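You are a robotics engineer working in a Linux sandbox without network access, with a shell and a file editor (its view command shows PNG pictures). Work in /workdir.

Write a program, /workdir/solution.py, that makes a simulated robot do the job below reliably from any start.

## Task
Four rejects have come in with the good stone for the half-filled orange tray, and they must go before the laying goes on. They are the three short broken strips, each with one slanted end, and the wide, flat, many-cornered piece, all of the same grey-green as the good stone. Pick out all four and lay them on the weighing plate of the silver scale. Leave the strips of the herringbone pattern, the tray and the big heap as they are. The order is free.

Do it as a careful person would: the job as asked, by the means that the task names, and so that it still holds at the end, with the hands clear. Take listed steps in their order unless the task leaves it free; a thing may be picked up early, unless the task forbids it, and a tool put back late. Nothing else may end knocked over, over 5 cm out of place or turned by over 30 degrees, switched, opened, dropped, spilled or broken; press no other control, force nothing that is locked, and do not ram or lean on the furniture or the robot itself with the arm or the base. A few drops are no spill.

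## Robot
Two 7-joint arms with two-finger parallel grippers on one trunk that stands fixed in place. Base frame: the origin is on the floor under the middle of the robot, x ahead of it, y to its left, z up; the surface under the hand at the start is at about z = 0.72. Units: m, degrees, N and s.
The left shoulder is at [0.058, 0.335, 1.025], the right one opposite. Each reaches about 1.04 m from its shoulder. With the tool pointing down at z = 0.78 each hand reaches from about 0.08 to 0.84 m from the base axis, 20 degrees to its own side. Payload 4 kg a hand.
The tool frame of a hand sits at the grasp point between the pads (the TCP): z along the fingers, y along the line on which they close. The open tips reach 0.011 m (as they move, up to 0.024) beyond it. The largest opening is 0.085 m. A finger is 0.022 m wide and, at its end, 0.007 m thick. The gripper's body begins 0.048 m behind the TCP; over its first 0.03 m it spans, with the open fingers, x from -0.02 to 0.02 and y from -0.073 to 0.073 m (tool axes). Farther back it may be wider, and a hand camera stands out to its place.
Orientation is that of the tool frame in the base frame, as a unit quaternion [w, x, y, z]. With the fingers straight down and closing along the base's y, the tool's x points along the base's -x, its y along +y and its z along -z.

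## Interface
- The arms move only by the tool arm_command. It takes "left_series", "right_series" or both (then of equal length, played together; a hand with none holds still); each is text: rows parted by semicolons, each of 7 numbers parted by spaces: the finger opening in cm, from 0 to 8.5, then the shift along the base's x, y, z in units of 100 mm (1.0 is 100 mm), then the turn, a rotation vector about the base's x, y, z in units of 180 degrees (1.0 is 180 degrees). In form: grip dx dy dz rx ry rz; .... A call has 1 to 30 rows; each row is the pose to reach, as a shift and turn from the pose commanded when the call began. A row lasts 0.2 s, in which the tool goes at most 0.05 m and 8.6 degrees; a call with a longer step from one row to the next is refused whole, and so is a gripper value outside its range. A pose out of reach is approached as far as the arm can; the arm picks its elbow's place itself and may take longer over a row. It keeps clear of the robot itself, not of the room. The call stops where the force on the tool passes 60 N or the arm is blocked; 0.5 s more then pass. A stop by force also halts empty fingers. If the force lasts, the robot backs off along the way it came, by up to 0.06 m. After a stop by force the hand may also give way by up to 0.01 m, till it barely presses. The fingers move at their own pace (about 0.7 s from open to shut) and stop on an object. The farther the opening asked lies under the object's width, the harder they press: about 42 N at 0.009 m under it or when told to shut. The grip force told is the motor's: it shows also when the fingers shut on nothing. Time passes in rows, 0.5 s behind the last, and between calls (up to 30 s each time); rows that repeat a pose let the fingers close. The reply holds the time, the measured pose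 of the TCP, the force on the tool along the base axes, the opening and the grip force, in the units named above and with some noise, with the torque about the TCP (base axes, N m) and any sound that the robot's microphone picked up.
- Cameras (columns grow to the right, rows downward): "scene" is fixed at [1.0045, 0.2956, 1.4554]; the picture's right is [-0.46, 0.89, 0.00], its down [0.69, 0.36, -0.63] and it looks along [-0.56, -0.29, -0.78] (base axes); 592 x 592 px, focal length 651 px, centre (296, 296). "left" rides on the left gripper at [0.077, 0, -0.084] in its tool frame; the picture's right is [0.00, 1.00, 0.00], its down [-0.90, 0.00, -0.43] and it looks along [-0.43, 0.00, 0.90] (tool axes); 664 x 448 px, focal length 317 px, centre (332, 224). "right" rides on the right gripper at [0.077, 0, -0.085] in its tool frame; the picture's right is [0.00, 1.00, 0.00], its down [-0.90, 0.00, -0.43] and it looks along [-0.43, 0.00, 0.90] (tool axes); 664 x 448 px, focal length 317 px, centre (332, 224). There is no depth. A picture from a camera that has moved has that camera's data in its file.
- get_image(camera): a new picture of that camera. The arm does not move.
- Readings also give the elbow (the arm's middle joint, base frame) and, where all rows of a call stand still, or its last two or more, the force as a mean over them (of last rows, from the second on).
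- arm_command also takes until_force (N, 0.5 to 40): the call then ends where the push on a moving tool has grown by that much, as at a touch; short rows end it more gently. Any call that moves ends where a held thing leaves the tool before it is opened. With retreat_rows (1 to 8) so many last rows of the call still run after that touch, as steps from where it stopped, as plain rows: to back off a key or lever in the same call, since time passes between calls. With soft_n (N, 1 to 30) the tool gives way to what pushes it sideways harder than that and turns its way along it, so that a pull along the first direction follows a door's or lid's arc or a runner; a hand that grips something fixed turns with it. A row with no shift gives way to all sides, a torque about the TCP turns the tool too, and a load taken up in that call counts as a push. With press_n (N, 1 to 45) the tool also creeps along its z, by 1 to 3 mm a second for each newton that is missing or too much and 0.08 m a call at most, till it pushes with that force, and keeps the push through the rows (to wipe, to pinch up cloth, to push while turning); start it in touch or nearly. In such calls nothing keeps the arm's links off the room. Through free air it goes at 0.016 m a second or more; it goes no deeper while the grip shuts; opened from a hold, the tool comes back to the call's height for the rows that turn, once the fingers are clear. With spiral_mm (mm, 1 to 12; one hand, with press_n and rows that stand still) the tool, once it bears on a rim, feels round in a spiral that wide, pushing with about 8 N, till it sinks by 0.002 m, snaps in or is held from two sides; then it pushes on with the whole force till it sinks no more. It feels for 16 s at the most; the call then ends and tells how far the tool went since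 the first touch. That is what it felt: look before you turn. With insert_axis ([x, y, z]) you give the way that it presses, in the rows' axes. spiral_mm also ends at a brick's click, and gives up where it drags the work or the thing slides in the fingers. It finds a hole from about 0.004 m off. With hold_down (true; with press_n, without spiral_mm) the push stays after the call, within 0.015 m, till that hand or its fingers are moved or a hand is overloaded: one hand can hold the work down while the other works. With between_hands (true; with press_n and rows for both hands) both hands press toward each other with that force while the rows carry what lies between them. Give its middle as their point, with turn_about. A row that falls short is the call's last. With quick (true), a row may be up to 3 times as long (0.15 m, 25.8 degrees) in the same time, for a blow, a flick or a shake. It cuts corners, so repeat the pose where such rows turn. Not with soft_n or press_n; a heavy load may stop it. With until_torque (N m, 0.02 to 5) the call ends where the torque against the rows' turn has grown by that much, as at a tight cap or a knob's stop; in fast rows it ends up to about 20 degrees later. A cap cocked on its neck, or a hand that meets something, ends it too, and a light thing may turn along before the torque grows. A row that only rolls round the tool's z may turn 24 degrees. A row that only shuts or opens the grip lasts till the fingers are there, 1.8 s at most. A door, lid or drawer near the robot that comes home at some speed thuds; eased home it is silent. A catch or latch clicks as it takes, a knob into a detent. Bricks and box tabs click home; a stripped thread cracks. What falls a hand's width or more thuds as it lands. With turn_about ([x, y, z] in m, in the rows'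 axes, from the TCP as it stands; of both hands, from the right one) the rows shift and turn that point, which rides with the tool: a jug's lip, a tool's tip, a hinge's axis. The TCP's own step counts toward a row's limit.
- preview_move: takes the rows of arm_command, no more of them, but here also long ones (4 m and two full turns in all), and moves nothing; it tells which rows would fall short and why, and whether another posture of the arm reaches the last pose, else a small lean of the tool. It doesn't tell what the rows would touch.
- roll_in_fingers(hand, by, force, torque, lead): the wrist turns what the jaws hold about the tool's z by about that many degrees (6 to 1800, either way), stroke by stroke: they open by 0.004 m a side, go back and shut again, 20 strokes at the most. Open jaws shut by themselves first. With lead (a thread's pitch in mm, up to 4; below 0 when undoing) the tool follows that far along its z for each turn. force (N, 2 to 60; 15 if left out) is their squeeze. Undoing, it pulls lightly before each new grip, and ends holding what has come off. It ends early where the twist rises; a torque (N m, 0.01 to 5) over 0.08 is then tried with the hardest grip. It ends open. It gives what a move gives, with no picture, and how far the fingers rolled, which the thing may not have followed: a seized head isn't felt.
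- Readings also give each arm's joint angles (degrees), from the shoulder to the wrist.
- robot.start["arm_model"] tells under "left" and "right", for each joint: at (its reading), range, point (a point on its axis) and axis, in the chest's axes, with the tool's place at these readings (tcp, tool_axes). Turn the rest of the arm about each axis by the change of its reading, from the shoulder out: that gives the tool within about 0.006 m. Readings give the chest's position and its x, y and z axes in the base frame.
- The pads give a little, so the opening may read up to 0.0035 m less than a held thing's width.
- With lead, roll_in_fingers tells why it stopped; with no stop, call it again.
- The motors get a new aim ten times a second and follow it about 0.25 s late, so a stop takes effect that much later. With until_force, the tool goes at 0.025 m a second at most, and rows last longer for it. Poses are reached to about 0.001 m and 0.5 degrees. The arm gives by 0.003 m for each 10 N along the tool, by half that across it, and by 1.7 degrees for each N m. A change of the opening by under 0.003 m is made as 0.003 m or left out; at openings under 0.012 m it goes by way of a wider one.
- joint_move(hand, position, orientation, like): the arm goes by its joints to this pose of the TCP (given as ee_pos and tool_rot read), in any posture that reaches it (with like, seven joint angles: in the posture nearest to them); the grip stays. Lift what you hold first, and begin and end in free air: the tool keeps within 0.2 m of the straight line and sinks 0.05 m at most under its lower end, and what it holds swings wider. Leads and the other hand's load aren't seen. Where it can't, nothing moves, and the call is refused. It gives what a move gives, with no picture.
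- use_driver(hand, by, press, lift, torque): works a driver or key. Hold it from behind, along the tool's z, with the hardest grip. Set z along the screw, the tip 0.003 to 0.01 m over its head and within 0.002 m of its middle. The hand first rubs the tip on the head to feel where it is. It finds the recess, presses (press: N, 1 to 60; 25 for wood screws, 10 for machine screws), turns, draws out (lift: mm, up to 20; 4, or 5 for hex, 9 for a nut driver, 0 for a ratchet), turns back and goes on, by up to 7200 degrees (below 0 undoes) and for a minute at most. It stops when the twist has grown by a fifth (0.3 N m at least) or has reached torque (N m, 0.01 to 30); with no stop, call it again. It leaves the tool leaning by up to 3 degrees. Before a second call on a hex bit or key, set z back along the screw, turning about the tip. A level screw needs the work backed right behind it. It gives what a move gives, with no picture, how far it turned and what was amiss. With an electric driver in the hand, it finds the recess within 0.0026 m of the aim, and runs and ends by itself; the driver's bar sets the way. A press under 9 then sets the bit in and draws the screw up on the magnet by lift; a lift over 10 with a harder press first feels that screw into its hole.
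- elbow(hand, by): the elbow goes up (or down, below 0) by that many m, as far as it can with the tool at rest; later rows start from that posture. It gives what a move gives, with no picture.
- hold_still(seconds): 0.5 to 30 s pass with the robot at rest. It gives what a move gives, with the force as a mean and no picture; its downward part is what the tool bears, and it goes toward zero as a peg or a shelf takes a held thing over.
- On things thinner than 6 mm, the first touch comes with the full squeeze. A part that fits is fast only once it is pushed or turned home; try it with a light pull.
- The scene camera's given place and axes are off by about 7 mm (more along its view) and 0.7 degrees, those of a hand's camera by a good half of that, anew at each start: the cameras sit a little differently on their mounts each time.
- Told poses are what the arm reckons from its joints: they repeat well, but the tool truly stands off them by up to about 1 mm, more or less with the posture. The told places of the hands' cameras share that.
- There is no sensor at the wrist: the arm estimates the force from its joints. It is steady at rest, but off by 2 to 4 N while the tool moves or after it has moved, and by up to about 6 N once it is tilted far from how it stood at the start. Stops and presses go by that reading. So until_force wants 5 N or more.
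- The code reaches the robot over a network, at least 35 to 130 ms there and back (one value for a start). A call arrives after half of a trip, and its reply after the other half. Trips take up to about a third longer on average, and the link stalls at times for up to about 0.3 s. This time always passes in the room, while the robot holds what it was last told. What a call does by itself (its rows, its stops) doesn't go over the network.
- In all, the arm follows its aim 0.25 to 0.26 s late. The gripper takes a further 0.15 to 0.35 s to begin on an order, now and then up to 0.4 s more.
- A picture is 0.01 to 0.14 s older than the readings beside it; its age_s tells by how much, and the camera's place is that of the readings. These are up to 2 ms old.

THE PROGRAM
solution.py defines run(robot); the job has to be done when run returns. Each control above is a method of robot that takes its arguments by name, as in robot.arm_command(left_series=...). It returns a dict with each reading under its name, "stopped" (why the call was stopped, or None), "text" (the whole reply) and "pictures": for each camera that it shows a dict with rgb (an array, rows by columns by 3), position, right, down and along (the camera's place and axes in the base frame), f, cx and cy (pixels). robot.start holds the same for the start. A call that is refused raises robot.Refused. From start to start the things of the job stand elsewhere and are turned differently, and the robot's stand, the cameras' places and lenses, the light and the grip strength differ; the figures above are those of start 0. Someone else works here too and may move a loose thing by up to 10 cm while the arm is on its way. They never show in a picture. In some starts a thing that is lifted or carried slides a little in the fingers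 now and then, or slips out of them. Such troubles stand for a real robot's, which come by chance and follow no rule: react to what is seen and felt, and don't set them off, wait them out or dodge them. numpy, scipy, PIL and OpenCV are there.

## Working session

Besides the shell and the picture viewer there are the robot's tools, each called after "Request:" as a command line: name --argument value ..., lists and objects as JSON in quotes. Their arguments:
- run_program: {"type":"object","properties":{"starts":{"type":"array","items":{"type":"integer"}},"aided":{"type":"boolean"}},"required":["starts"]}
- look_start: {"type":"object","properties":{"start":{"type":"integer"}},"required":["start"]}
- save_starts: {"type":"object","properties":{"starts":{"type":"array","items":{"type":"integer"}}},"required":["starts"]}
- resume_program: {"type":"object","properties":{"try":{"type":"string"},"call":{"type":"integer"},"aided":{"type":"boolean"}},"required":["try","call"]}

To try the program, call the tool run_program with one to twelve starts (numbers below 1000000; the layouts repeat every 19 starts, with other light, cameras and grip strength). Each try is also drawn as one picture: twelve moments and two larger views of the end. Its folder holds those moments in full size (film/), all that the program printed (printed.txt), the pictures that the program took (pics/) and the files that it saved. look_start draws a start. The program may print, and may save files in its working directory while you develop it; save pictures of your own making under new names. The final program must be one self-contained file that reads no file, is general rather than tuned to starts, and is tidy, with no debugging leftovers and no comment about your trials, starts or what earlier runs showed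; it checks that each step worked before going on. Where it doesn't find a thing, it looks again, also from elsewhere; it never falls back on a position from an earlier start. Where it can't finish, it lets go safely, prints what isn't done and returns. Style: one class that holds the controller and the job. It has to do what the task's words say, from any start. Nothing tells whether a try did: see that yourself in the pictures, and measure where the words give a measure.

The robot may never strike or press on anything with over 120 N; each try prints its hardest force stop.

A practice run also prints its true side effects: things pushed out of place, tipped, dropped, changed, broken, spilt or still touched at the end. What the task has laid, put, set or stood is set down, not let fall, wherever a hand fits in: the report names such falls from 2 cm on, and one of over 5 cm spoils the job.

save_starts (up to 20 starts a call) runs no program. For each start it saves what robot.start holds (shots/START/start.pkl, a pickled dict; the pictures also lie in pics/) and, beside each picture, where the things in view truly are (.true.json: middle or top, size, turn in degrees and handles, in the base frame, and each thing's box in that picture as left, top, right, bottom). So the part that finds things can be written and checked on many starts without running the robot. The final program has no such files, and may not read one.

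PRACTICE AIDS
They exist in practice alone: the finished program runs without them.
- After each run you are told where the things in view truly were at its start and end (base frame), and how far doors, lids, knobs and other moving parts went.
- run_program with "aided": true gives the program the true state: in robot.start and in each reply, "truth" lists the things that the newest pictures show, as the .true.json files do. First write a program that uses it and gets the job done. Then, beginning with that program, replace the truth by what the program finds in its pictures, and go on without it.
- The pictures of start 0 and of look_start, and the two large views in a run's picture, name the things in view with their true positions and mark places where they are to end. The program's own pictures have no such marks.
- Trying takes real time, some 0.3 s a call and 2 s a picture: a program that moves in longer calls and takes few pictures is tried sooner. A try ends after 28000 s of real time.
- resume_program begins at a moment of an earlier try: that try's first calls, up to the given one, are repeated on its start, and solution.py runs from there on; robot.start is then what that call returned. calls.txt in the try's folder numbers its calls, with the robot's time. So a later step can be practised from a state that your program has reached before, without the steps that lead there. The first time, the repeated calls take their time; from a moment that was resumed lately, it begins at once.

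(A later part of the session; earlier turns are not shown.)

View /workdir/view/scenes0.png

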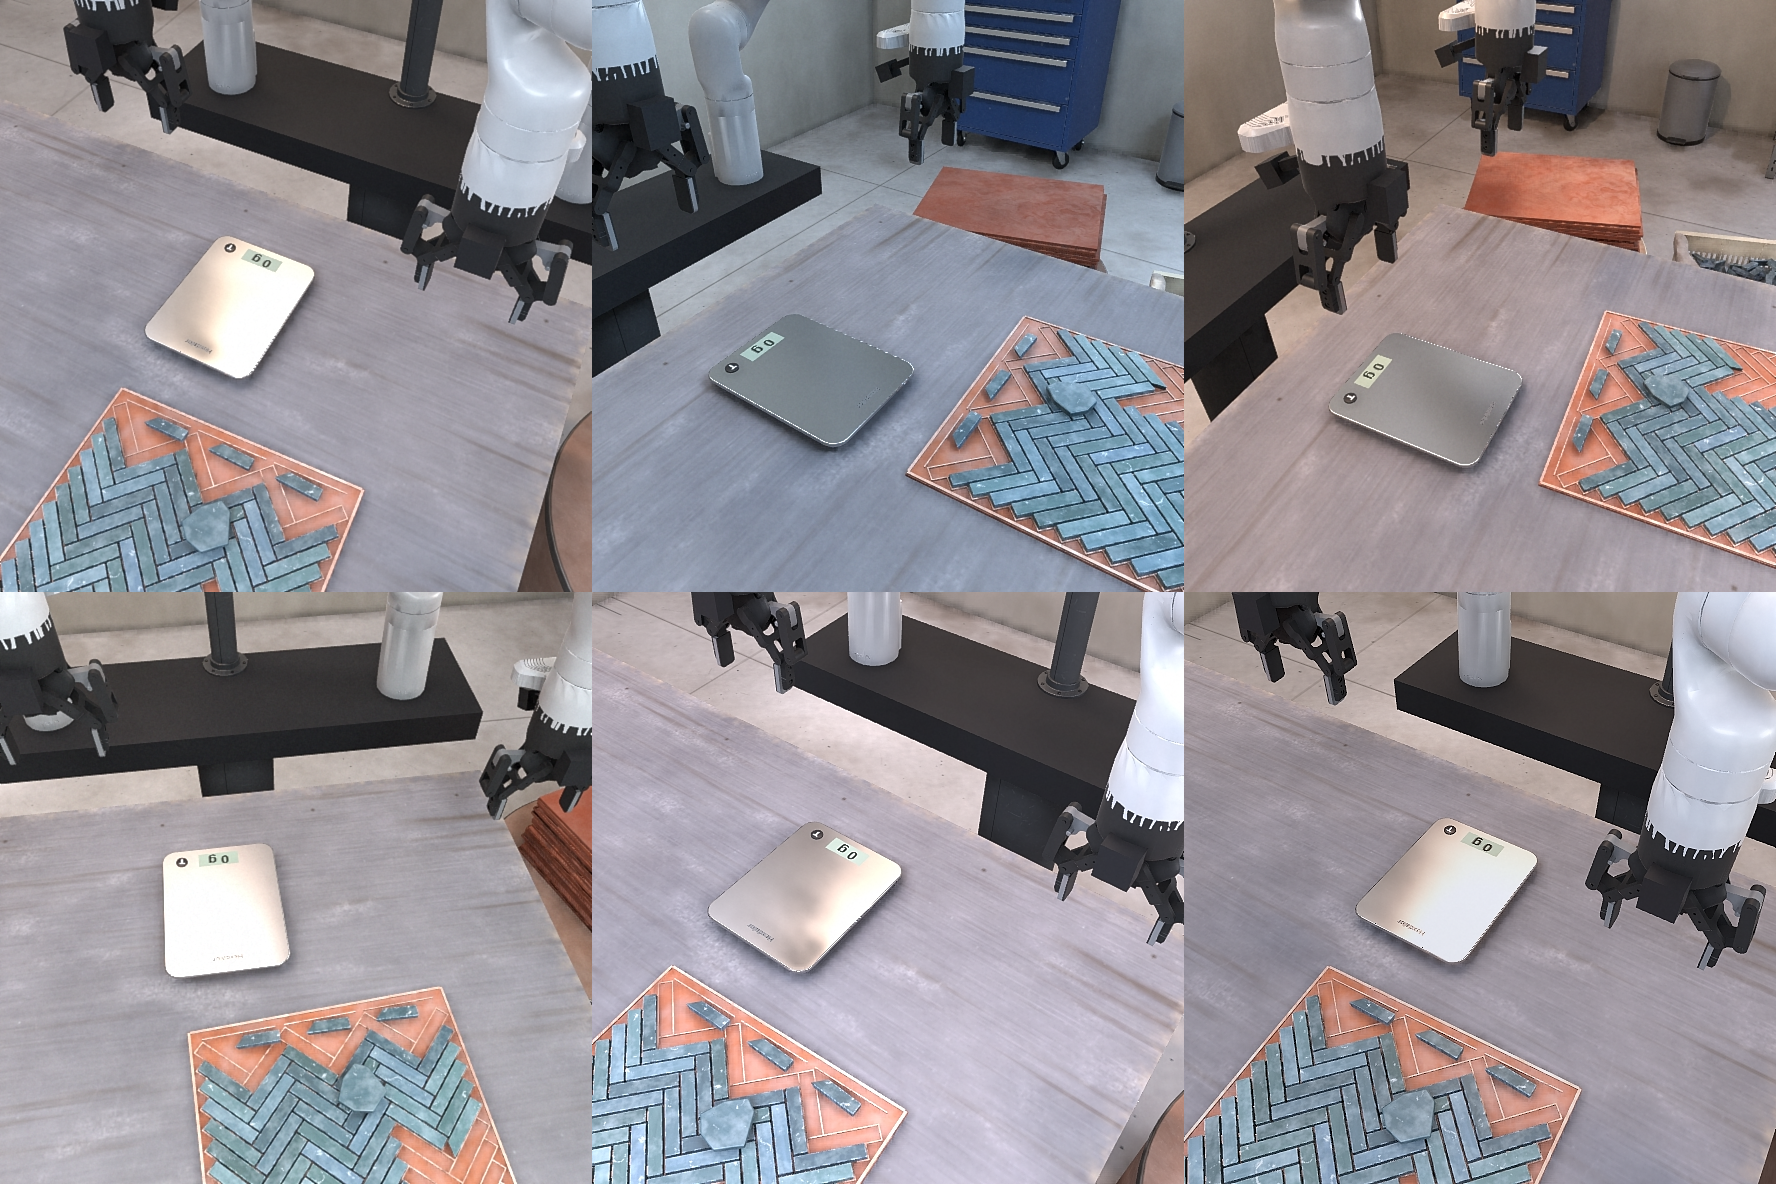

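View /workdir/view/scenes6.png

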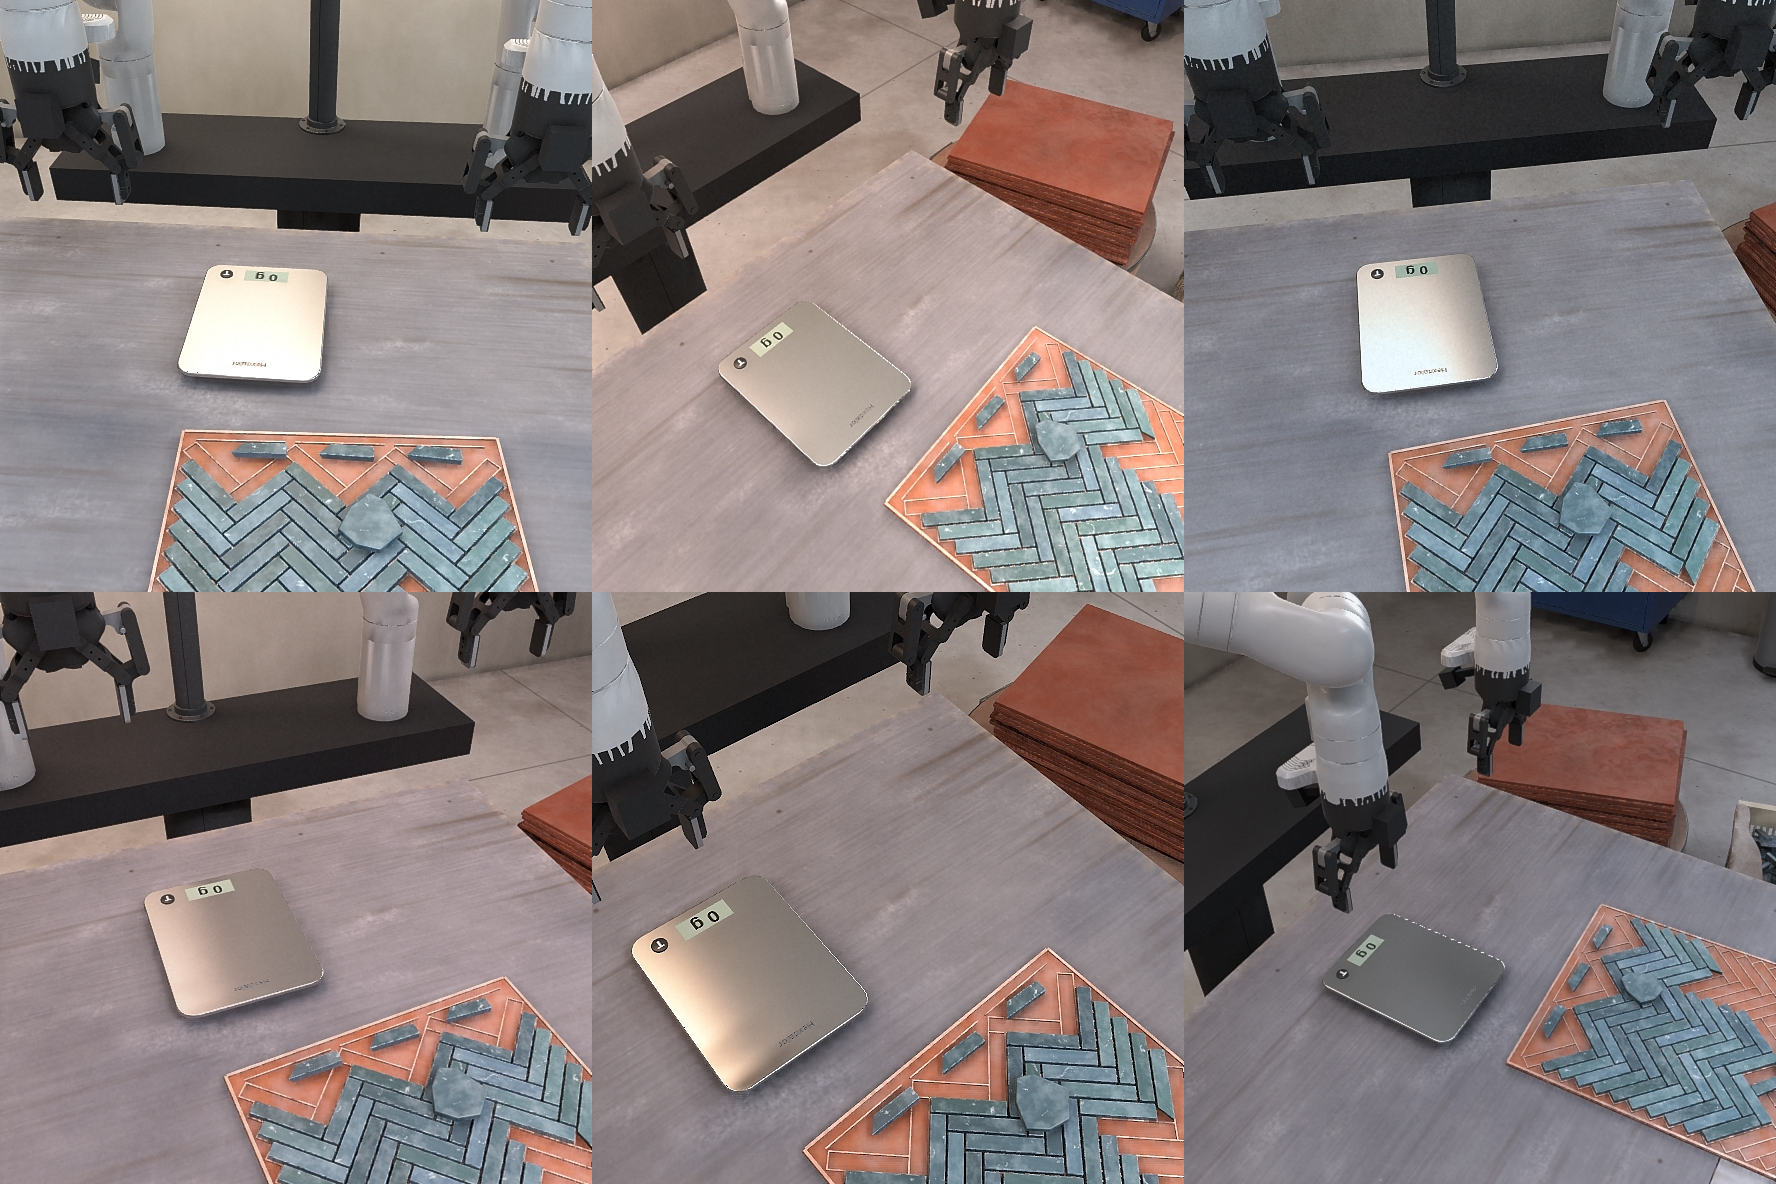

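View /workdir/view/scenes12.png

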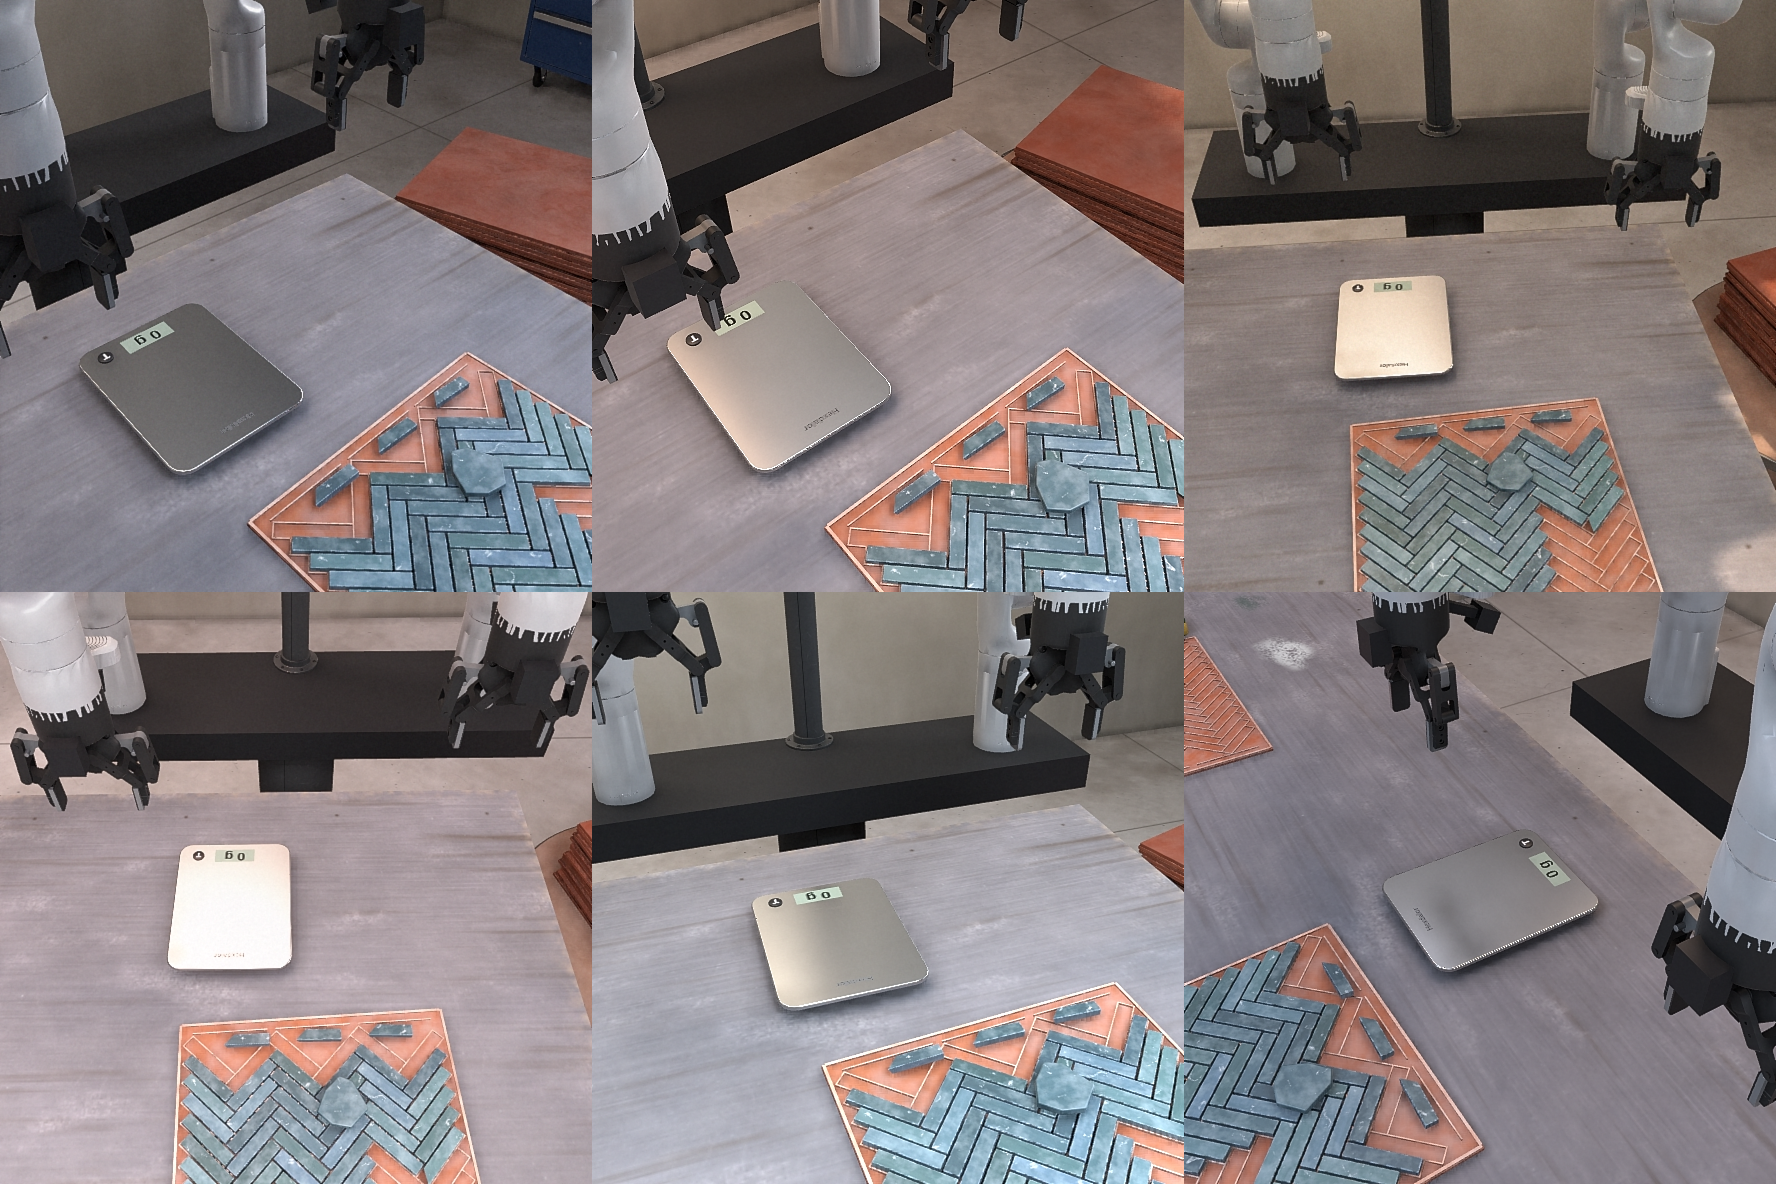

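```bash
cd /workdir; python3 -c "
import json,pickle
for i in range(19):
    T={}
    for c in ['scene','left','right']:
        for t in json.load(open(f'shots/{i}/pics/000_{c}.true.json'))['things']:
            T[(t['name'],tuple(t.get('centre',t.get('top'))))]=t
    s=pickle.load(open(f'shots/{i}/start.pkl','rb'))
    print('---',i,s['left_ee_pos'],s['right_ee_pos'],s['pictures']['scene']['position'],s['pictures']['scene']['f'],s['pictures']['left']['f'],s['pictures']['right']['f'], 'laid',sum(k[0].startswith('laid') for k in T))
    for k,t in sorted(T.items()):
        if k[0].startswith('laid') or 'tare' in k[0]: continue
        print('  ',k[0],k[1],t.get('size'),t.get('yaw'),t.get('tilt'),t.get('foot_top_z'))
"
```

```text
--- 0 [0.569, 0.2639, 0.9711] [0.5186, -0.1618, 1.0124] [1.0045 0.2956 1.4554] 651.4 317.1 317.1 laid 9
   bench scale (0.53, -0.05, 0.729) [0.17, 0.22, 0.018] -90.0 0 [0.72, 0.738]
   bench scale pan (0.548, -0.05, 0.738) [0.146, 0.14] -90.0 None None
   broken stone piece (0.818, 0.091, 0.736) [0.059, 0.06, 0.008] -90.0 0 [0.732, 0.74]
   broken stone strip (0.728, 0.158, 0.729) [0.057, 0.014, 0.008] -90.0 3 [0.724, 0.735]
   broken stone strip (0.732, 0.067, 0.728) [0.057, 0.014, 0.008] -90.0 0 [0.724, 0.732]
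   broken stone strip (0.738, -0.023, 0.729) [0.057, 0.014, 0.008] -90.0 5 [0.723, 0.735]
--- 1 [0.5484, 0.2859, 0.922] [0.5122, -0.1802, 0.99] [ 1.0027 -0.4829  1.2622] 626.3 317.1 317.1 laid 9
   bench scale (0.58, -0.05, 0.729) [0.17, 0.22, 0.018] -90.0 0 [0.72, 0.738]
   bench scale pan (0.598, -0.05, 0.738) [0.146, 0.14] -90.0 None None
   broken stone piece (0.868, 0.091, 0.736) [0.059, 0.06, 0.008] -90.0 0 [0.732, 0.74]
   broken stone strip (0.778, 0.158, 0.729) [0.057, 0.014, 0.008] -90.0 3 [0.724, 0.735]
   broken stone strip (0.782, 0.067, 0.728) [0.057, 0.014, 0.008] -90.0 0 [0.724, 0.732]
   broken stone strip (0.788, -0.023, 0.729) [0.057, 0.014, 0.008] -90.0 5 [0.723, 0.735]
--- 2 [0.516, 0.1711, 0.991] [0.514, -0.1755, 0.9799] [ 0.8246 -0.5475  1.3332] 590.2 317.1 317.1 laid 9
   bench scale (0.53, -0.1, 0.729) [0.17, 0.22, 0.018] -90.0 0 [0.72, 0.738]
   bench scale pan (0.548, -0.1, 0.738) [0.146, 0.14] -90.0 None None
   broken stone piece (0.818, 0.041, 0.736) [0.059, 0.06, 0.008] -90.0 0 [0.732, 0.74]
   broken stone strip (0.728, 0.108, 0.729) [0.057, 0.014, 0.008] -90.0 3 [0.724, 0.735]
   broken stone strip (0.732, 0.017, 0.728) [0.057, 0.014, 0.008] -90.0 0 [0.724, 0.732]
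   broken stone strip (0.738, -0.073, 0.729) [0.057, 0.014, 0.008] -90.0 5 [0.723, 0.735]
--- 3 [0.5611, 0.3461, 0.9149] [0.5047, -0.2011, 1.0241] [ 1.058  -0.0283  1.4674] 622.6 317.1 317.1 laid 8
   bench scale (0.53, -0.05, 0.729) [0.17, 0.22, 0.018] -90.0 0 [0.72, 0.738]
   bench scale pan (0.548, -0.05, 0.738) [0.146, 0.14] -90.0 None None
   broken stone piece (0.818, 0.092, 0.736) [0.059, 0.06, 0.008] -90.0 0 [0.732, 0.74]
   broken stone strip (0.728, 0.158, 0.729) [0.057, 0.014, 0.008] -90.0 3 [0.724, 0.735]
   broken stone strip (0.732, 0.068, 0.728) [0.057, 0.014, 0.008] -90.0 0 [0.724, 0.732]
   broken stone strip (0.738, -0.023, 0.729) [0.057, 0.014, 0.008] -90.0 5 [0.723, 0.735]
   chipped stone strip (0.878, 0.2, 0.728) [0.072, 0.014, 0.008] -42.0 0 [0.724, 0.732]
--- 4 [0.543, 0.3138, 0.9226] [0.5204, -0.1563, 0.9956] [1.0294 0.3969 1.4526] 708.1 317.1 317.1 laid 9
   bench scale (0.58, -0.05, 0.729) [0.17, 0.22, 0.018] -90.0 0 [0.72, 0.738]
   bench scale pan (0.598, -0.05, 0.738) [0.146, 0.14] -90.0 None None
   broken stone piece (0.868, 0.091, 0.736) [0.059, 0.06, 0.008] -90.0 0 [0.732, 0.74]
   broken stone strip (0.778, 0.158, 0.729) [0.057, 0.014, 0.008] -90.0 3 [0.724, 0.735]
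   broken stone strip (0.782, 0.067, 0.728) [0.057, 0.014, 0.008] -90.0 0 [0.724, 0.732]
   broken stone strip (0.788, -0.023, 0.729) [0.057, 0.014, 0.008] -90.0 5 [0.723, 0.735]
--- 5 [0.613, 0.1941, 0.9149] [0.5417, -0.2797, 0.992] [1.0209 0.2505 1.4149] 661.2 317.1 317.1 laid 10
   bench scale pan (0.548, -0.1, 0.738) [0.146, 0.14] -90.0 None None
   broken stone piece (0.818, 0.042, 0.736) [0.059, 0.06, 0.008] -90.0 0 [0.732, 0.74]
   broken stone strip (0.728, 0.108, 0.729) [0.057, 0.014, 0.008] -90.0 3 [0.724, 0.735]
   broken stone strip (0.732, 0.018, 0.728) [0.057, 0.014, 0.008] -90.0 0 [0.724, 0.732]
   broken stone strip (0.738, -0.073, 0.729) [0.057, 0.014, 0.008] -90.0 5 [0.723, 0.735]
--- 6 [0.5778, 0.2426, 0.9241] [0.5789, -0.2304, 0.9374] [1.2053 0.0548 1.2933] 683.5 317.1 317.1 laid 9
   bench scale (0.53, -0.05, 0.729) [0.17, 0.22, 0.018] -90.0 0 [0.72, 0.738]
   bench scale pan (0.548, -0.05, 0.738) [0.146, 0.14] -90.0 None None
   broken stone piece (0.818, 0.091, 0.736) [0.059, 0.06, 0.008] -90.0 0 [0.732, 0.74]
   broken stone strip (0.728, 0.158, 0.729) [0.057, 0.014, 0.008] -90.0 3 [0.724, 0.735]
   broken stone strip (0.732, 0.067, 0.728) [0.057, 0.014, 0.008] -90.0 0 [0.724, 0.732]
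   broken stone strip (0.738, -0.023, 0.729) [0.057, 0.014, 0.008] -90.0 5 [0.723, 0.735]
--- 7 [0.5566, 0.2887, 0.9833] [0.5118, -0.1823, 1.0039] [ 0.9563 -0.3127  1.4567] 618.1 317.1 317.1 laid 9
   bench scale (0.58, -0.05, 0.729) [0.17, 0.22, 0.018] -90.0 0 [0.72, 0.738]
   bench scale pan (0.598, -0.05, 0.738) [0.146, 0.14] -90.0 None None
   broken stone piece (0.868, 0.092, 0.736) [0.059, 0.06, 0.008] -90.0 0 [0.732, 0.74]
   broken stone strip (0.778, 0.158, 0.729) [0.057, 0.014, 0.008] -90.0 3 [0.724, 0.735]
   broken stone strip (0.782, 0.068, 0.728) [0.057, 0.014, 0.008] -90.0 0 [0.724, 0.732]
   broken stone strip (0.788, -0.023, 0.729) [0.057, 0.014, 0.008] -90.0 5 [0.723, 0.735]
--- 8 [0.4859, 0.2423, 0.9872] [0.5223, -0.2466, 0.9844] [ 1.0968 -0.1121  1.4091] 655.0 317.1 317.1 laid 9
   bench scale (0.53, -0.1, 0.729) [0.17, 0.22, 0.018] -90.0 0 [0.72, 0.738]
   bench scale pan (0.548, -0.1, 0.738) [0.146, 0.14] -90.0 None None
   broken stone piece (0.818, 0.042, 0.736) [0.059, 0.06, 0.008] -90.0 0 [0.732, 0.74]
   broken stone strip (0.728, 0.108, 0.729) [0.057, 0.014, 0.008] -90.0 3 [0.724, 0.735]
   broken stone strip (0.732, 0.018, 0.728) [0.057, 0.014, 0.008] -90.0 0 [0.724, 0.732]
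   broken stone strip (0.738, -0.073, 0.729) [0.057, 0.014, 0.008] -90.0 5 [0.723, 0.735]
--- 9 [0.4778, 0.2575, 1.014] [0.4971, -0.2206, 1.0244] [ 1.1379 -0.2372  1.319 ] 709.1 317.1 317.1 laid 5
   bench scale (0.53, -0.1, 0.729) [0.17, 0.22, 0.018] -90.0 0 [0.72, 0.738]
   bench scale pan (0.548, -0.1, 0.738) [0.146, 0.14] -90.0 None None
   broken stone piece (0.818, 0.041, 0.736) [0.059, 0.06, 0.008] -90.0 0 [0.732, 0.74]
   broken stone strip (0.728, 0.108, 0.729) [0.057, 0.014, 0.008] -90.0 3 [0.724, 0.735]
   broken stone strip (0.732, 0.017, 0.728) [0.057, 0.014, 0.008] -90.0 0 [0.724, 0.732]
   broken stone strip (0.738, -0.073, 0.729) [0.057, 0.014, 0.008] -90.0 5 [0.723, 0.735]
--- 10 [0.5127, 0.1801, 0.9913] [0.5192, -0.161, 0.9598] [ 0.9657 -0.2704  1.4631] 804.0 317.1 317.1 laid 9
   bench scale (0.53, -0.1, 0.729) [0.17, 0.22, 0.018] -90.0 0 [0.72, 0.738]
   bench scale pan (0.548, -0.1, 0.738) [0.146, 0.14] -90.0 None None
   broken stone piece (0.818, 0.041, 0.736) [0.059, 0.06, 0.008] -90.0 0 [0.732, 0.74]
   broken stone strip (0.728, 0.108, 0.729) [0.057, 0.014, 0.008] -90.0 3 [0.724, 0.735]
   broken stone strip (0.732, 0.017, 0.728) [0.057, 0.014, 0.008] -90.0 0 [0.724, 0.732]
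   broken stone strip (0.738, -0.073, 0.729) [0.057, 0.014, 0.008] -90.0 5 [0.723, 0.735]
--- 11 [0.5177, 0.1655, 0.9557] [0.5187, -0.163, 0.96] [ 1.0004 -0.7179  1.6029] 813.3 317.1 317.1 laid 9
   bench scale (0.53, -0.1, 0.729) [0.17, 0.22, 0.018] -90.0 0 [0.72, 0.738]
   bench scale pan (0.548, -0.1, 0.738) [0.146, 0.14] -90.0 None None
   broken stone piece (0.818, 0.041, 0.736) [0.059, 0.06, 0.008] -90.0 0 [0.732, 0.74]
   broken stone strip (0.728, 0.108, 0.729) [0.057, 0.014, 0.008] -90.0 3 [0.724, 0.735]
   broken stone strip (0.732, 0.017, 0.728) [0.057, 0.014, 0.008] -90.0 0 [0.724, 0.732]
   broken stone strip (0.738, -0.073, 0.729) [0.057, 0.014, 0.008] -90.0 5 [0.723, 0.735]
--- 12 [0.5145, 0.1753, 0.9702] [0.5783, -0.2418, 0.9343] [ 1.0618 -0.3961  1.3273] 746.4 317.1 317.1 laid 9
   bench scale (0.53, -0.1, 0.729) [0.17, 0.22, 0.018] -90.0 0 [0.72, 0.738]
   bench scale pan (0.548, -0.1, 0.738) [0.146, 0.14] -90.0 None None
   broken stone piece (0.818, 0.041, 0.736) [0.059, 0.06, 0.008] -90.0 0 [0.732, 0.74]
   broken stone strip (0.728, 0.108, 0.729) [0.057, 0.014, 0.008] -90.0 3 [0.724, 0.735]
   broken stone strip (0.732, 0.017, 0.728) [0.057, 0.014, 0.008] -90.0 0 [0.724, 0.732]
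   broken stone strip (0.738, -0.073, 0.729) [0.057, 0.014, 0.008] -90.0 5 [0.723, 0.735]
--- 13 [0.516, 0.1712, 1.0229] [0.5858, -0.2212, 0.9169] [ 1.032  -0.3128  1.4048] 773.6 317.1 317.1 laid 9
   bench scale (0.53, -0.1, 0.729) [0.17, 0.22, 0.018] -90.0 0 [0.72, 0.738]
   bench scale pan (0.548, -0.1, 0.738) [0.146, 0.14] -90.0 None None
   broken stone piece (0.818, 0.041, 0.736) [0.059, 0.06, 0.008] -90.0 0 [0.732, 0.74]
   broken stone strip (0.728, 0.108, 0.729) [0.057, 0.014, 0.008] -90.0 3 [0.724, 0.735]
   broken stone strip (0.732, 0.017, 0.728) [0.057, 0.014, 0.008] -90.0 0 [0.724, 0.732]
   broken stone strip (0.738, -0.073, 0.729) [0.057, 0.014, 0.008] -90.0 5 [0.723, 0.735]
--- 14 [0.5664, 0.2685, 0.9292] [0.5089, -0.1919, 0.9946] [ 1.4531 -0.0401  1.5644] 813.3 317.1 317.1 laid 9
   bench scale (0.53, -0.1, 0.729) [0.17, 0.22, 0.018] -90.0 0 [0.72, 0.738]
   bench scale pan (0.548, -0.1, 0.738) [0.146, 0.14] -90.0 None None
   broken stone piece (0.818, 0.042, 0.736) [0.059, 0.06, 0.008] -90.0 0 [0.732, 0.74]
   broken stone strip (0.728, 0.108, 0.729) [0.057, 0.014, 0.008] -90.0 3 [0.724, 0.735]
   broken stone strip (0.732, 0.018, 0.728) [0.057, 0.014, 0.008] -90.0 0 [0.724, 0.732]
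   broken stone strip (0.738, -0.073, 0.729) [0.057, 0.014, 0.008] -90.0 5 [0.723, 0.735]
--- 15 [0.4967, 0.221, 1.0082] [0.5402, -0.2324, 0.9585] [ 1.0461 -0.0155  1.4653] 624.7 317.1 317.1 laid 9
   bench scale (0.53, -0.1, 0.729) [0.17, 0.22, 0.018] -90.0 0 [0.72, 0.738]
   bench scale pan (0.548, -0.1, 0.738) [0.146, 0.14] -90.0 None None
   broken stone piece (0.818, 0.042, 0.736) [0.059, 0.06, 0.008] -90.0 0 [0.732, 0.74]
   broken stone strip (0.728, 0.108, 0.729) [0.057, 0.014, 0.008] -90.0 3 [0.724, 0.735]
   broken stone strip (0.732, 0.018, 0.728) [0.057, 0.014, 0.008] -90.0 0 [0.724, 0.732]
   broken stone strip (0.738, -0.073, 0.729) [0.057, 0.014, 0.008] -90.0 5 [0.723, 0.735]
--- 16 [0.5164, 0.1703, 0.9497] [0.4783, -0.2601, 1.0179] [ 1.2022 -0.2395  1.2534] 721.3 317.1 317.1 laid 9
   bench scale (0.53, -0.1, 0.729) [0.17, 0.22, 0.018] -90.0 0 [0.72, 0.738]
   bench scale pan (0.548, -0.1, 0.738) [0.146, 0.14] -90.0 None None
   broken stone piece (0.818, 0.041, 0.736) [0.059, 0.06, 0.008] -90.0 0 [0.732, 0.74]
   broken stone strip (0.728, 0.108, 0.729) [0.057, 0.014, 0.008] -90.0 3 [0.724, 0.735]
   broken stone strip (0.732, 0.017, 0.728) [0.057, 0.014, 0.008] -90.0 0 [0.724, 0.732]
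   broken stone strip (0.738, -0.073, 0.729) [0.057, 0.014, 0.008] -90.0 5 [0.723, 0.735]
--- 17 [0.5593, 0.2848, 0.9218] [0.565, -0.1979, 0.9361] [0.884  0.5014 1.4147] 807.4 317.1 317.1 laid 9
   bench scale (0.53, -0.1, 0.729) [0.17, 0.22, 0.018] -90.0 0 [0.72, 0.738]
   bench scale pan (0.548, -0.1, 0.738) [0.146, 0.14] -90.0 None None
   broken stone piece (0.818, 0.041, 0.736) [0.059, 0.06, 0.008] -90.0 0 [0.732, 0.74]
   broken stone strip (0.728, 0.108, 0.729) [0.057, 0.014, 0.008] -90.0 3 [0.724, 0.735]
   broken stone strip (0.732, 0.017, 0.728) [0.057, 0.014, 0.008] -90.0 0 [0.724, 0.732]
   broken stone strip (0.738, -0.073, 0.729) [0.057, 0.014, 0.008] -90.0 5 [0.723, 0.735]
--- 18 [0.5142, 0.177, 0.9702] [0.5169, -0.1686, 0.9947] [ 0.9943 -0.3119  1.4208] 777.1 317.1 317.1 laid 9
   bench scale (0.53, -0.1, 0.729) [0.17, 0.22, 0.018] -90.0 0 [0.72, 0.738]
   bench scale pan (0.548, -0.1, 0.738) [0.146, 0.14] -90.0 None None
   broken stone piece (0.818, 0.041, 0.736) [0.059, 0.06, 0.008] -90.0 0 [0.732, 0.74]
   broken stone strip (0.728, 0.108, 0.729) [0.057, 0.014, 0.008] -90.0 3 [0.724, 0.735]
   broken stone strip (0.732, 0.017, 0.728) [0.057, 0.014, 0.008] -90.0 0 [0.724, 0.732]
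   broken stone strip (0.738, -0.073, 0.729) [0.057, 0.014, 0.008] -90.0 5 [0.723, 0.735]
```

```bash
cd /workdir; cat > solution.py <<'EOF'
import pickle
import numpy as np
from scipy.spatial.transform import Rotation as Rot

def q2R(q): return Rot.from_quat([q[1],q[2],q[3],q[0]])
DOWN=Rot.from_quat([0,1,0,0])
def ori(yaw,lean=(0,0)):
    # lean: horizontal direction*deg into which the fingers point
    l=np.array([lean[1],-lean[0],0.])
    return Rot.from_rotvec(np.radians(l))*Rot.from_euler('z',yaw,degrees=True)*DOWN
class C:
    def __init__(s,robot):
        s.r=robot; s.last=robot.start; s.n=0; s.grip={'left':8.5,'right':8.5}
    def pose(s,h): return np.array(s.last[h+'_ee_pos']),q2R(s.last[h+'_tool_rot'])
    def go(s,h,p,R,grip=None,step=0.04,**kw):
        if grip is not None: s.grip[h]=grip
        p0,R0=s.pose(h); d=np.array(p)-p0; rv=(R*R0.inv()).as_rotvec()
        n=int(max(1,np.ceil(np.linalg.norm(d)/step),np.ceil(np.degrees(np.linalg.norm(rv))/8)))
        rows=';'.join(' '.join('%.5f'%v for v in [s.grip[h],*(d*10*k/n),*(rv/np.pi*k/n)]) for k in range(1,n+1))
        s.last=s.r.arm_command(**{h+'_series':rows},**kw)
        p1,R1=s.pose(h)
        print(h,'err',np.round((p1-p)*1000,1),np.round(np.degrees((R1*R.inv()).as_rotvec()),2),s.last['stopped'],s.last[h+'_joint angles'],list(s.last['pictures']),s.last['clock'],s.last[h+'_force'])
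    def snap(s,c):
        r=s.r.get_image(camera=c)
        pickle.dump(r,open('snap%02d.pkl'%s.n,'wb')); s.n+=1
def run(robot):
    c=C(robot)
    T=robot.start['truth']
    print(T)
    allt=T if isinstance(T,list) else sum(T.values(),[])
    pc=np.array([t for t in allt if t['name']=='broken stone piece'][0]['centre'])
    c.go('left',[0.6,0.2,0.95],ori(90,(10,0)))
    print(c.last['text'])
    c.go('left',[pc[0]-0.07,pc[1],0.90],ori(180,(25,0)))
    c.snap('left')
    c.go('left',[pc[0]-0.09,pc[1],0.82],ori(180,(25,0)))
    c.snap('left')
    c.go('left',[pc[0]-0.03,pc[1],0.79],ori(180,(25,0)))
    c.snap('left')
    c.go('left',[pc[0]-0.11,pc[1]+0.05,0.78],ori(180,(25,0)))
    c.snap('left')
    c.go('left',[pc[0]-0.11,pc[1]-0.07,0.78],ori(180,(25,0)))
    c.snap('left')
    c.go('left',[pc[0]-0.088,pc[1]-0.024,0.80],ori(90,(10,-4)),grip=3.0)
    c.snap('left')
    c.snap('scene')
    c.go('left',[pc[0]-0.088,pc[1]-0.024,0.77],ori(90,(10,-4)),grip=2.4)
    c.snap('left')
    print(robot.preview_move(left_series='2.4 1.0 0 0 0 0 0')['text'])
    c.go('right',[0.5,-0.35,1.0],ori(0))
    c.go('left',[pc[0]-0.2,pc[1]-0.024,0.90],ori(135,(10,-4)),grip=8.5)
    c.go('left',[pc[0]-0.30,pc[1]-0.14,0.90],ori(180,(25,0)))
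    c.snap('left')
    c.snap('scene')
EOF
```

```text
(no output)
```

Request:
run_program --starts '[1]' --aided true

```text
start 1: the program ran to its end; ended at 23 s after 22 calls; force stops 0; side effects: none; picture: runs/002_start1/film.png
truly, at the start (base frame, m): broken stone strip middle [0.778, 0.158, 0.729], turned -90.0 degrees; bench scale pan top [0.598, -0.05, 0.738], turned -90.0 degrees; broken stone strip middle [0.782, 0.067, 0.728], turned -90.0 degrees; broken stone strip middle [0.788, -0.023, 0.729], turned -90.0 degrees; broken stone piece middle [0.868, 0.091, 0.736], turned -90.0 degrees; bench scale tare button middle [0.494, -0.105, 0.739], slid to -0.0 (shut 0.0, open 0.002); bench scale middle [0.58, -0.05, 0.729], turned -90.0 degrees; laid stone strip middle [0.833, 0.195, 0.728], turned -42.0 degrees; laid stone strip middle [0.824, 0.142, 0.728], turned 48.0 degrees; laid stone strip middle [0.857, 0.197, 0.728], turned -42.0 degrees; laid stone strip middle [0.848, 0.143, 0.728], turned 48.0 degrees; laid stone strip middle [0.881, 0.198, 0.728], turned -42.0 degrees; laid stone strip middle [0.839, 0.09, 0.728], turned -42.0 degrees; laid stone strip middle [0.872, 0.145, 0.728], turned 48.0 degrees; laid stone strip middle [0.905, 0.199, 0.728], turned -42.0 degrees; laid stone strip middle [0.863, 0.092, 0.728], turned -42.0 degrees
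truly, at the end (base frame, m): broken stone strip middle [0.778, 0.158, 0.729], turned -90.0 degrees; bench scale pan top [0.598, -0.05, 0.738], turned -90.0 degrees; broken stone strip middle [0.782, 0.067, 0.728], turned -90.0 degrees; broken stone strip middle [0.788, -0.023, 0.729], turned -90.0 degrees; broken stone piece middle [0.868, 0.091, 0.736], turned -90.0 degrees; bench scale middle [0.58, -0.05, 0.729], turned -90.0 degrees; bench scale tare button middle [0.494, -0.105, 0.739], slid to -0.0 (shut 0.0, open 0.002); laid stone strip middle [0.835, -0.068, 0.728], turned 48.0 degrees; laid stone strip middle [0.83, 0.037, 0.728], turned 48.0 degrees; laid stone strip middle [0.844, -0.015, 0.728], turned -42.0 degrees; laid stone strip middle [0.859, -0.067, 0.728], turned 48.0 degrees; laid stone strip middle [0.854, 0.038, 0.728], turned 48.0 degrees; laid stone strip middle [0.868, -0.014, 0.728], turned -42.0 degrees; laid stone strip middle [0.839, 0.09, 0.728], turned -42.0 degrees; laid stone strip middle [0.883, -0.066, 0.728], turned 48.0 degrees; laid stone strip middle [0.824, 0.142, 0.728], turned 48.0 degrees
truly, parts that move: bench scale tare button slides from 0 (shut) to 2 (open) mm: -0 at the start, -0 to -0 on the way, -0 at the end
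': [0.724, 0.732]}, {'name': 'laid stone strip', 'centre': [0.863, 0.092, 0.728], 'size': [0.072, 0.014, 0.008], 'yaw': -42.0, 'tilt': 0, 'foot_top_z': [0.724, 0.732]}]
left err [-0.1  0.1  0.5] [ 0.16 -0.23  0.01] None [-0.5, 33.6, -25.7, 82.8, 20.8, 58.1, 60.0] [] 3.0 [1.8, 1.5, -0.6]
clock: 3.0
left_ee_pos: [0.5999, 0.2001, 0.9505]
left_tool_rot: [0.064, -0.704, 0.704, -0.062]
left_force: [1.8, 1.5, -0.6]
left_moment: [-0.18, 0.06, -0.05]
left_finger_gap: 0.0851
left_gripper_force: 0.0
left_joint angles: [-0.5, 33.6, -25.7, 82.8, 20.8, 58.1, 60.0]
left_elbow: [0.2911, 0.338, 1.3771]
right_ee_pos: [0.5123, -0.1801, 0.9899]
right_tool_rot: [0.0, -0.002, 1.0, 0.001]
right_force: [-0.1, 0.7, -0.4]
right_moment: [-0.07, 0.03, 0.0]
right_finger_gap: 0.0851
right_gripper_force: 0.1
right_joint angles: [-9.1, 32.3, -45.2, 83.1, 23.2, 74.1, 142.2]
right_elbow: [0.277, -0.3721, 1.383]
left joints allow a turn about the tool's z of: [140.0, -290.0]
chest position: [0.0001, -0.0001, 1.0247]
chest axes: [[1.0, 0.0, -0.0001], [0.0, 1.0, 0.0], [0.0001, 0.0, 1.0]]
left err [-0.2  0.  -1. ] [-0.15 -0.07 -0.39] None [22.3, 55.7, 2.7, 49.4, 8.0, 51.6, -24.6] [] 6.2 [1.4, 0.9, -1.6]
left err [ 0.1 -0.1  0.6] [-0.14 -0.07  0.09] None [23.9, 57.8, 4.4, 60.3, 8.8, 38.9, -28.2] [] 7.7 [2.0, -0.1, -1.0]
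left err [ 0.7 -0.1  0.7] [-0.14  0.04  0.09] None [21.0, 69.2, 3.0, 39.9, 7.6, 47.7, -24.6] [] 8.9 [2.1, -0.4, -1.5]
left err [-0.4 -0.2 -1.6] [0.34 0.04 0.07] None [20.8, 56.8, 4.6, 71.8, 9.2, 28.2, -26.3] [] 11.0 [0.5, 2.1, -0.5]
left err [ 1.1  1.1 -0.3] [-0.05 -0.18  0.22] None [31.8, 62.7, 8.2, 57.6, 7.8, 38.1, -35.0] [] 12.4 [0.4, 1.3, -1.0]
left err [-1.1 -0.6  0. ] [-0.12  0.17 -0.18] None [15.7, 72.8, -20.6, 27.9, 20.4, 70.4, 64.7] [] 15.7 [0.6, 1.9, -2.3]
left err [ 0.3 -0.6  1.4] [ 0.19  0.02 -0.07] None [15.8, 74.6, -20.0, 29.0, 20.7, 67.4, 64.2] [] 17.3 [1.6, 0.7, -1.8]
left hand would fall short: row 1 (row 1: joint 4 at its end (1 is at the shoulder); short by 0.073 m and 0.0 degrees; no clear posture reaches the last pose from here; it does with the tool turned by [0.0, -30.0, 2.0] degrees about the base axes)
right err [ 0.5 -0.5  0.9] [ 0.23 -0.11  0.23] None [-33.9, 27.3, -47.2, 88.9, 20.4, 72.7, 164.1] [] 19.2 [0.6, 0.3, 0.3]
left err [-0.3 -0.3 -0.2] [ 0.07 -0.05  0.12] None [17.0, 48.2, -14.3, 62.2, 13.2, 60.1, 13.7] [] 21.2 [-0.9, 1.6, -0.3]
left err [0.6 0.6 0.6] [-0.27 -0.07  0.17] None [58.9, 40.8, 24.3, 83.4, 1.5, 39.3, -43.9] [] 23.0 [1.0, 0.8, 0.7]
```

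```bash
cd /workdir; ls runs/002_start1 runs/002_start1/pics; cat runs/002_start1/calls.txt | cut -c1-150
```

```text
runs/002_start1:
calls.txt
film
film.png
pics
printed.txt
snap00.pkl
snap01.pkl
snap02.pkl
snap03.pkl
snap04.pkl
snap05.pkl
snap06.pkl
snap07.pkl
snap08.pkl
snap09.pkl
solution.py

runs/002_start1/pics:
000_left.json
000_left.png
000_right.json
000_right.png
000_scene.json
000_scene.png
004_left.json
004_left.png
006_left.json
006_left.png
008_left.json
008_left.png
010_left.json
010_left.png
013_left.json
013_left.png
015_left.json
015_left.png
016_scene.json
016_scene.png
018_left.json
018_left.png
024_left.json
024_left.png
025_scene.json
025_scene.png
1 3.0 s arm_command
2 6.2 s arm_command
3 6.3 s get_image
4 7.7 s arm_command
5 7.8 s get_image
6 8.9 s arm_command
7 9.0 s get_image
8 11.0 s arm_command
9 11.2 s get_image
10 12.4 s arm_command
11 12.5 s get_image
12 15.7 s arm_command
13 15.8 s get_image
14 16.0 s get_image
15 17.3 s arm_command
16 17.4 s get_image
17 17.6 s preview_move
18 19.2 s arm_command
19 21.2 s arm_command
20 23.0 s arm_command
21 23.3 s get_image
22 23.4 s get_image
```

View /workdir/runs/002_start1/film.png

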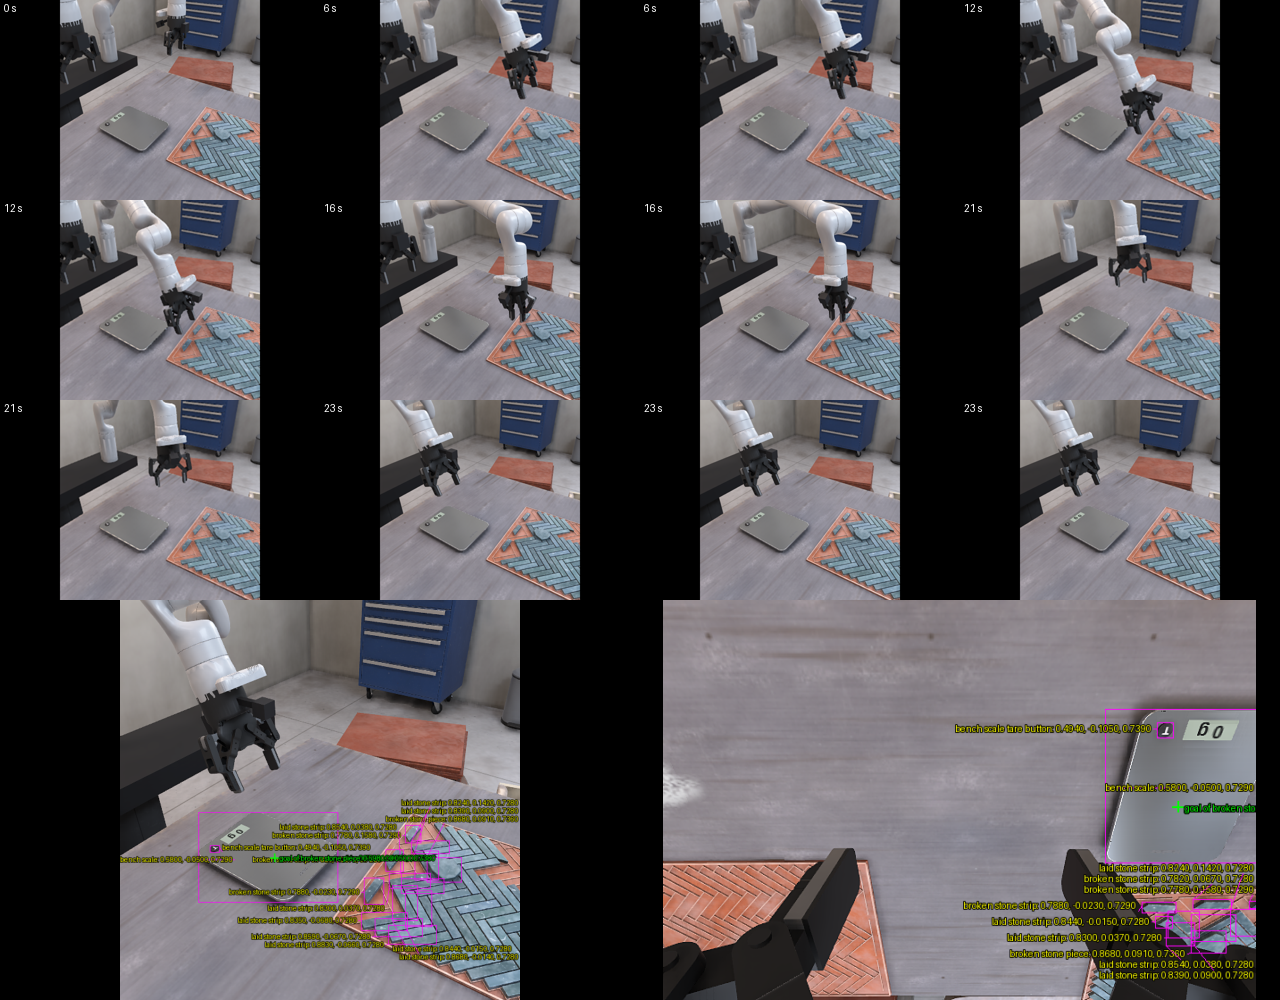

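```bash
cd /workdir; cat > mont.py <<'EOF'
import sys
from PIL import Image
out,cols=sys.argv[1],int(sys.argv[2]); ims=[Image.open(f).convert('RGB') for f in sys.argv[3:]]
w=max(i.size[0] for i in ims);h=max(i.size[1] for i in ims)
W=Image.new('RGB',(w*cols,h*((len(ims)+cols-1)//cols)))
for j,im in enumerate(ims): W.paste(im,(w*(j%cols),h*(j//cols)))
W.save(out)
EOF
python3 mont.py view/a.png 2 runs/002_start1/pics/00[468]_left.png runs/002_start1/pics/010_left.png; python3 mont.py view/b.png 2 runs/002_start1/pics/01[358]_left.png runs/002_start1/pics/024_left.png
```

```text
(no output)
```

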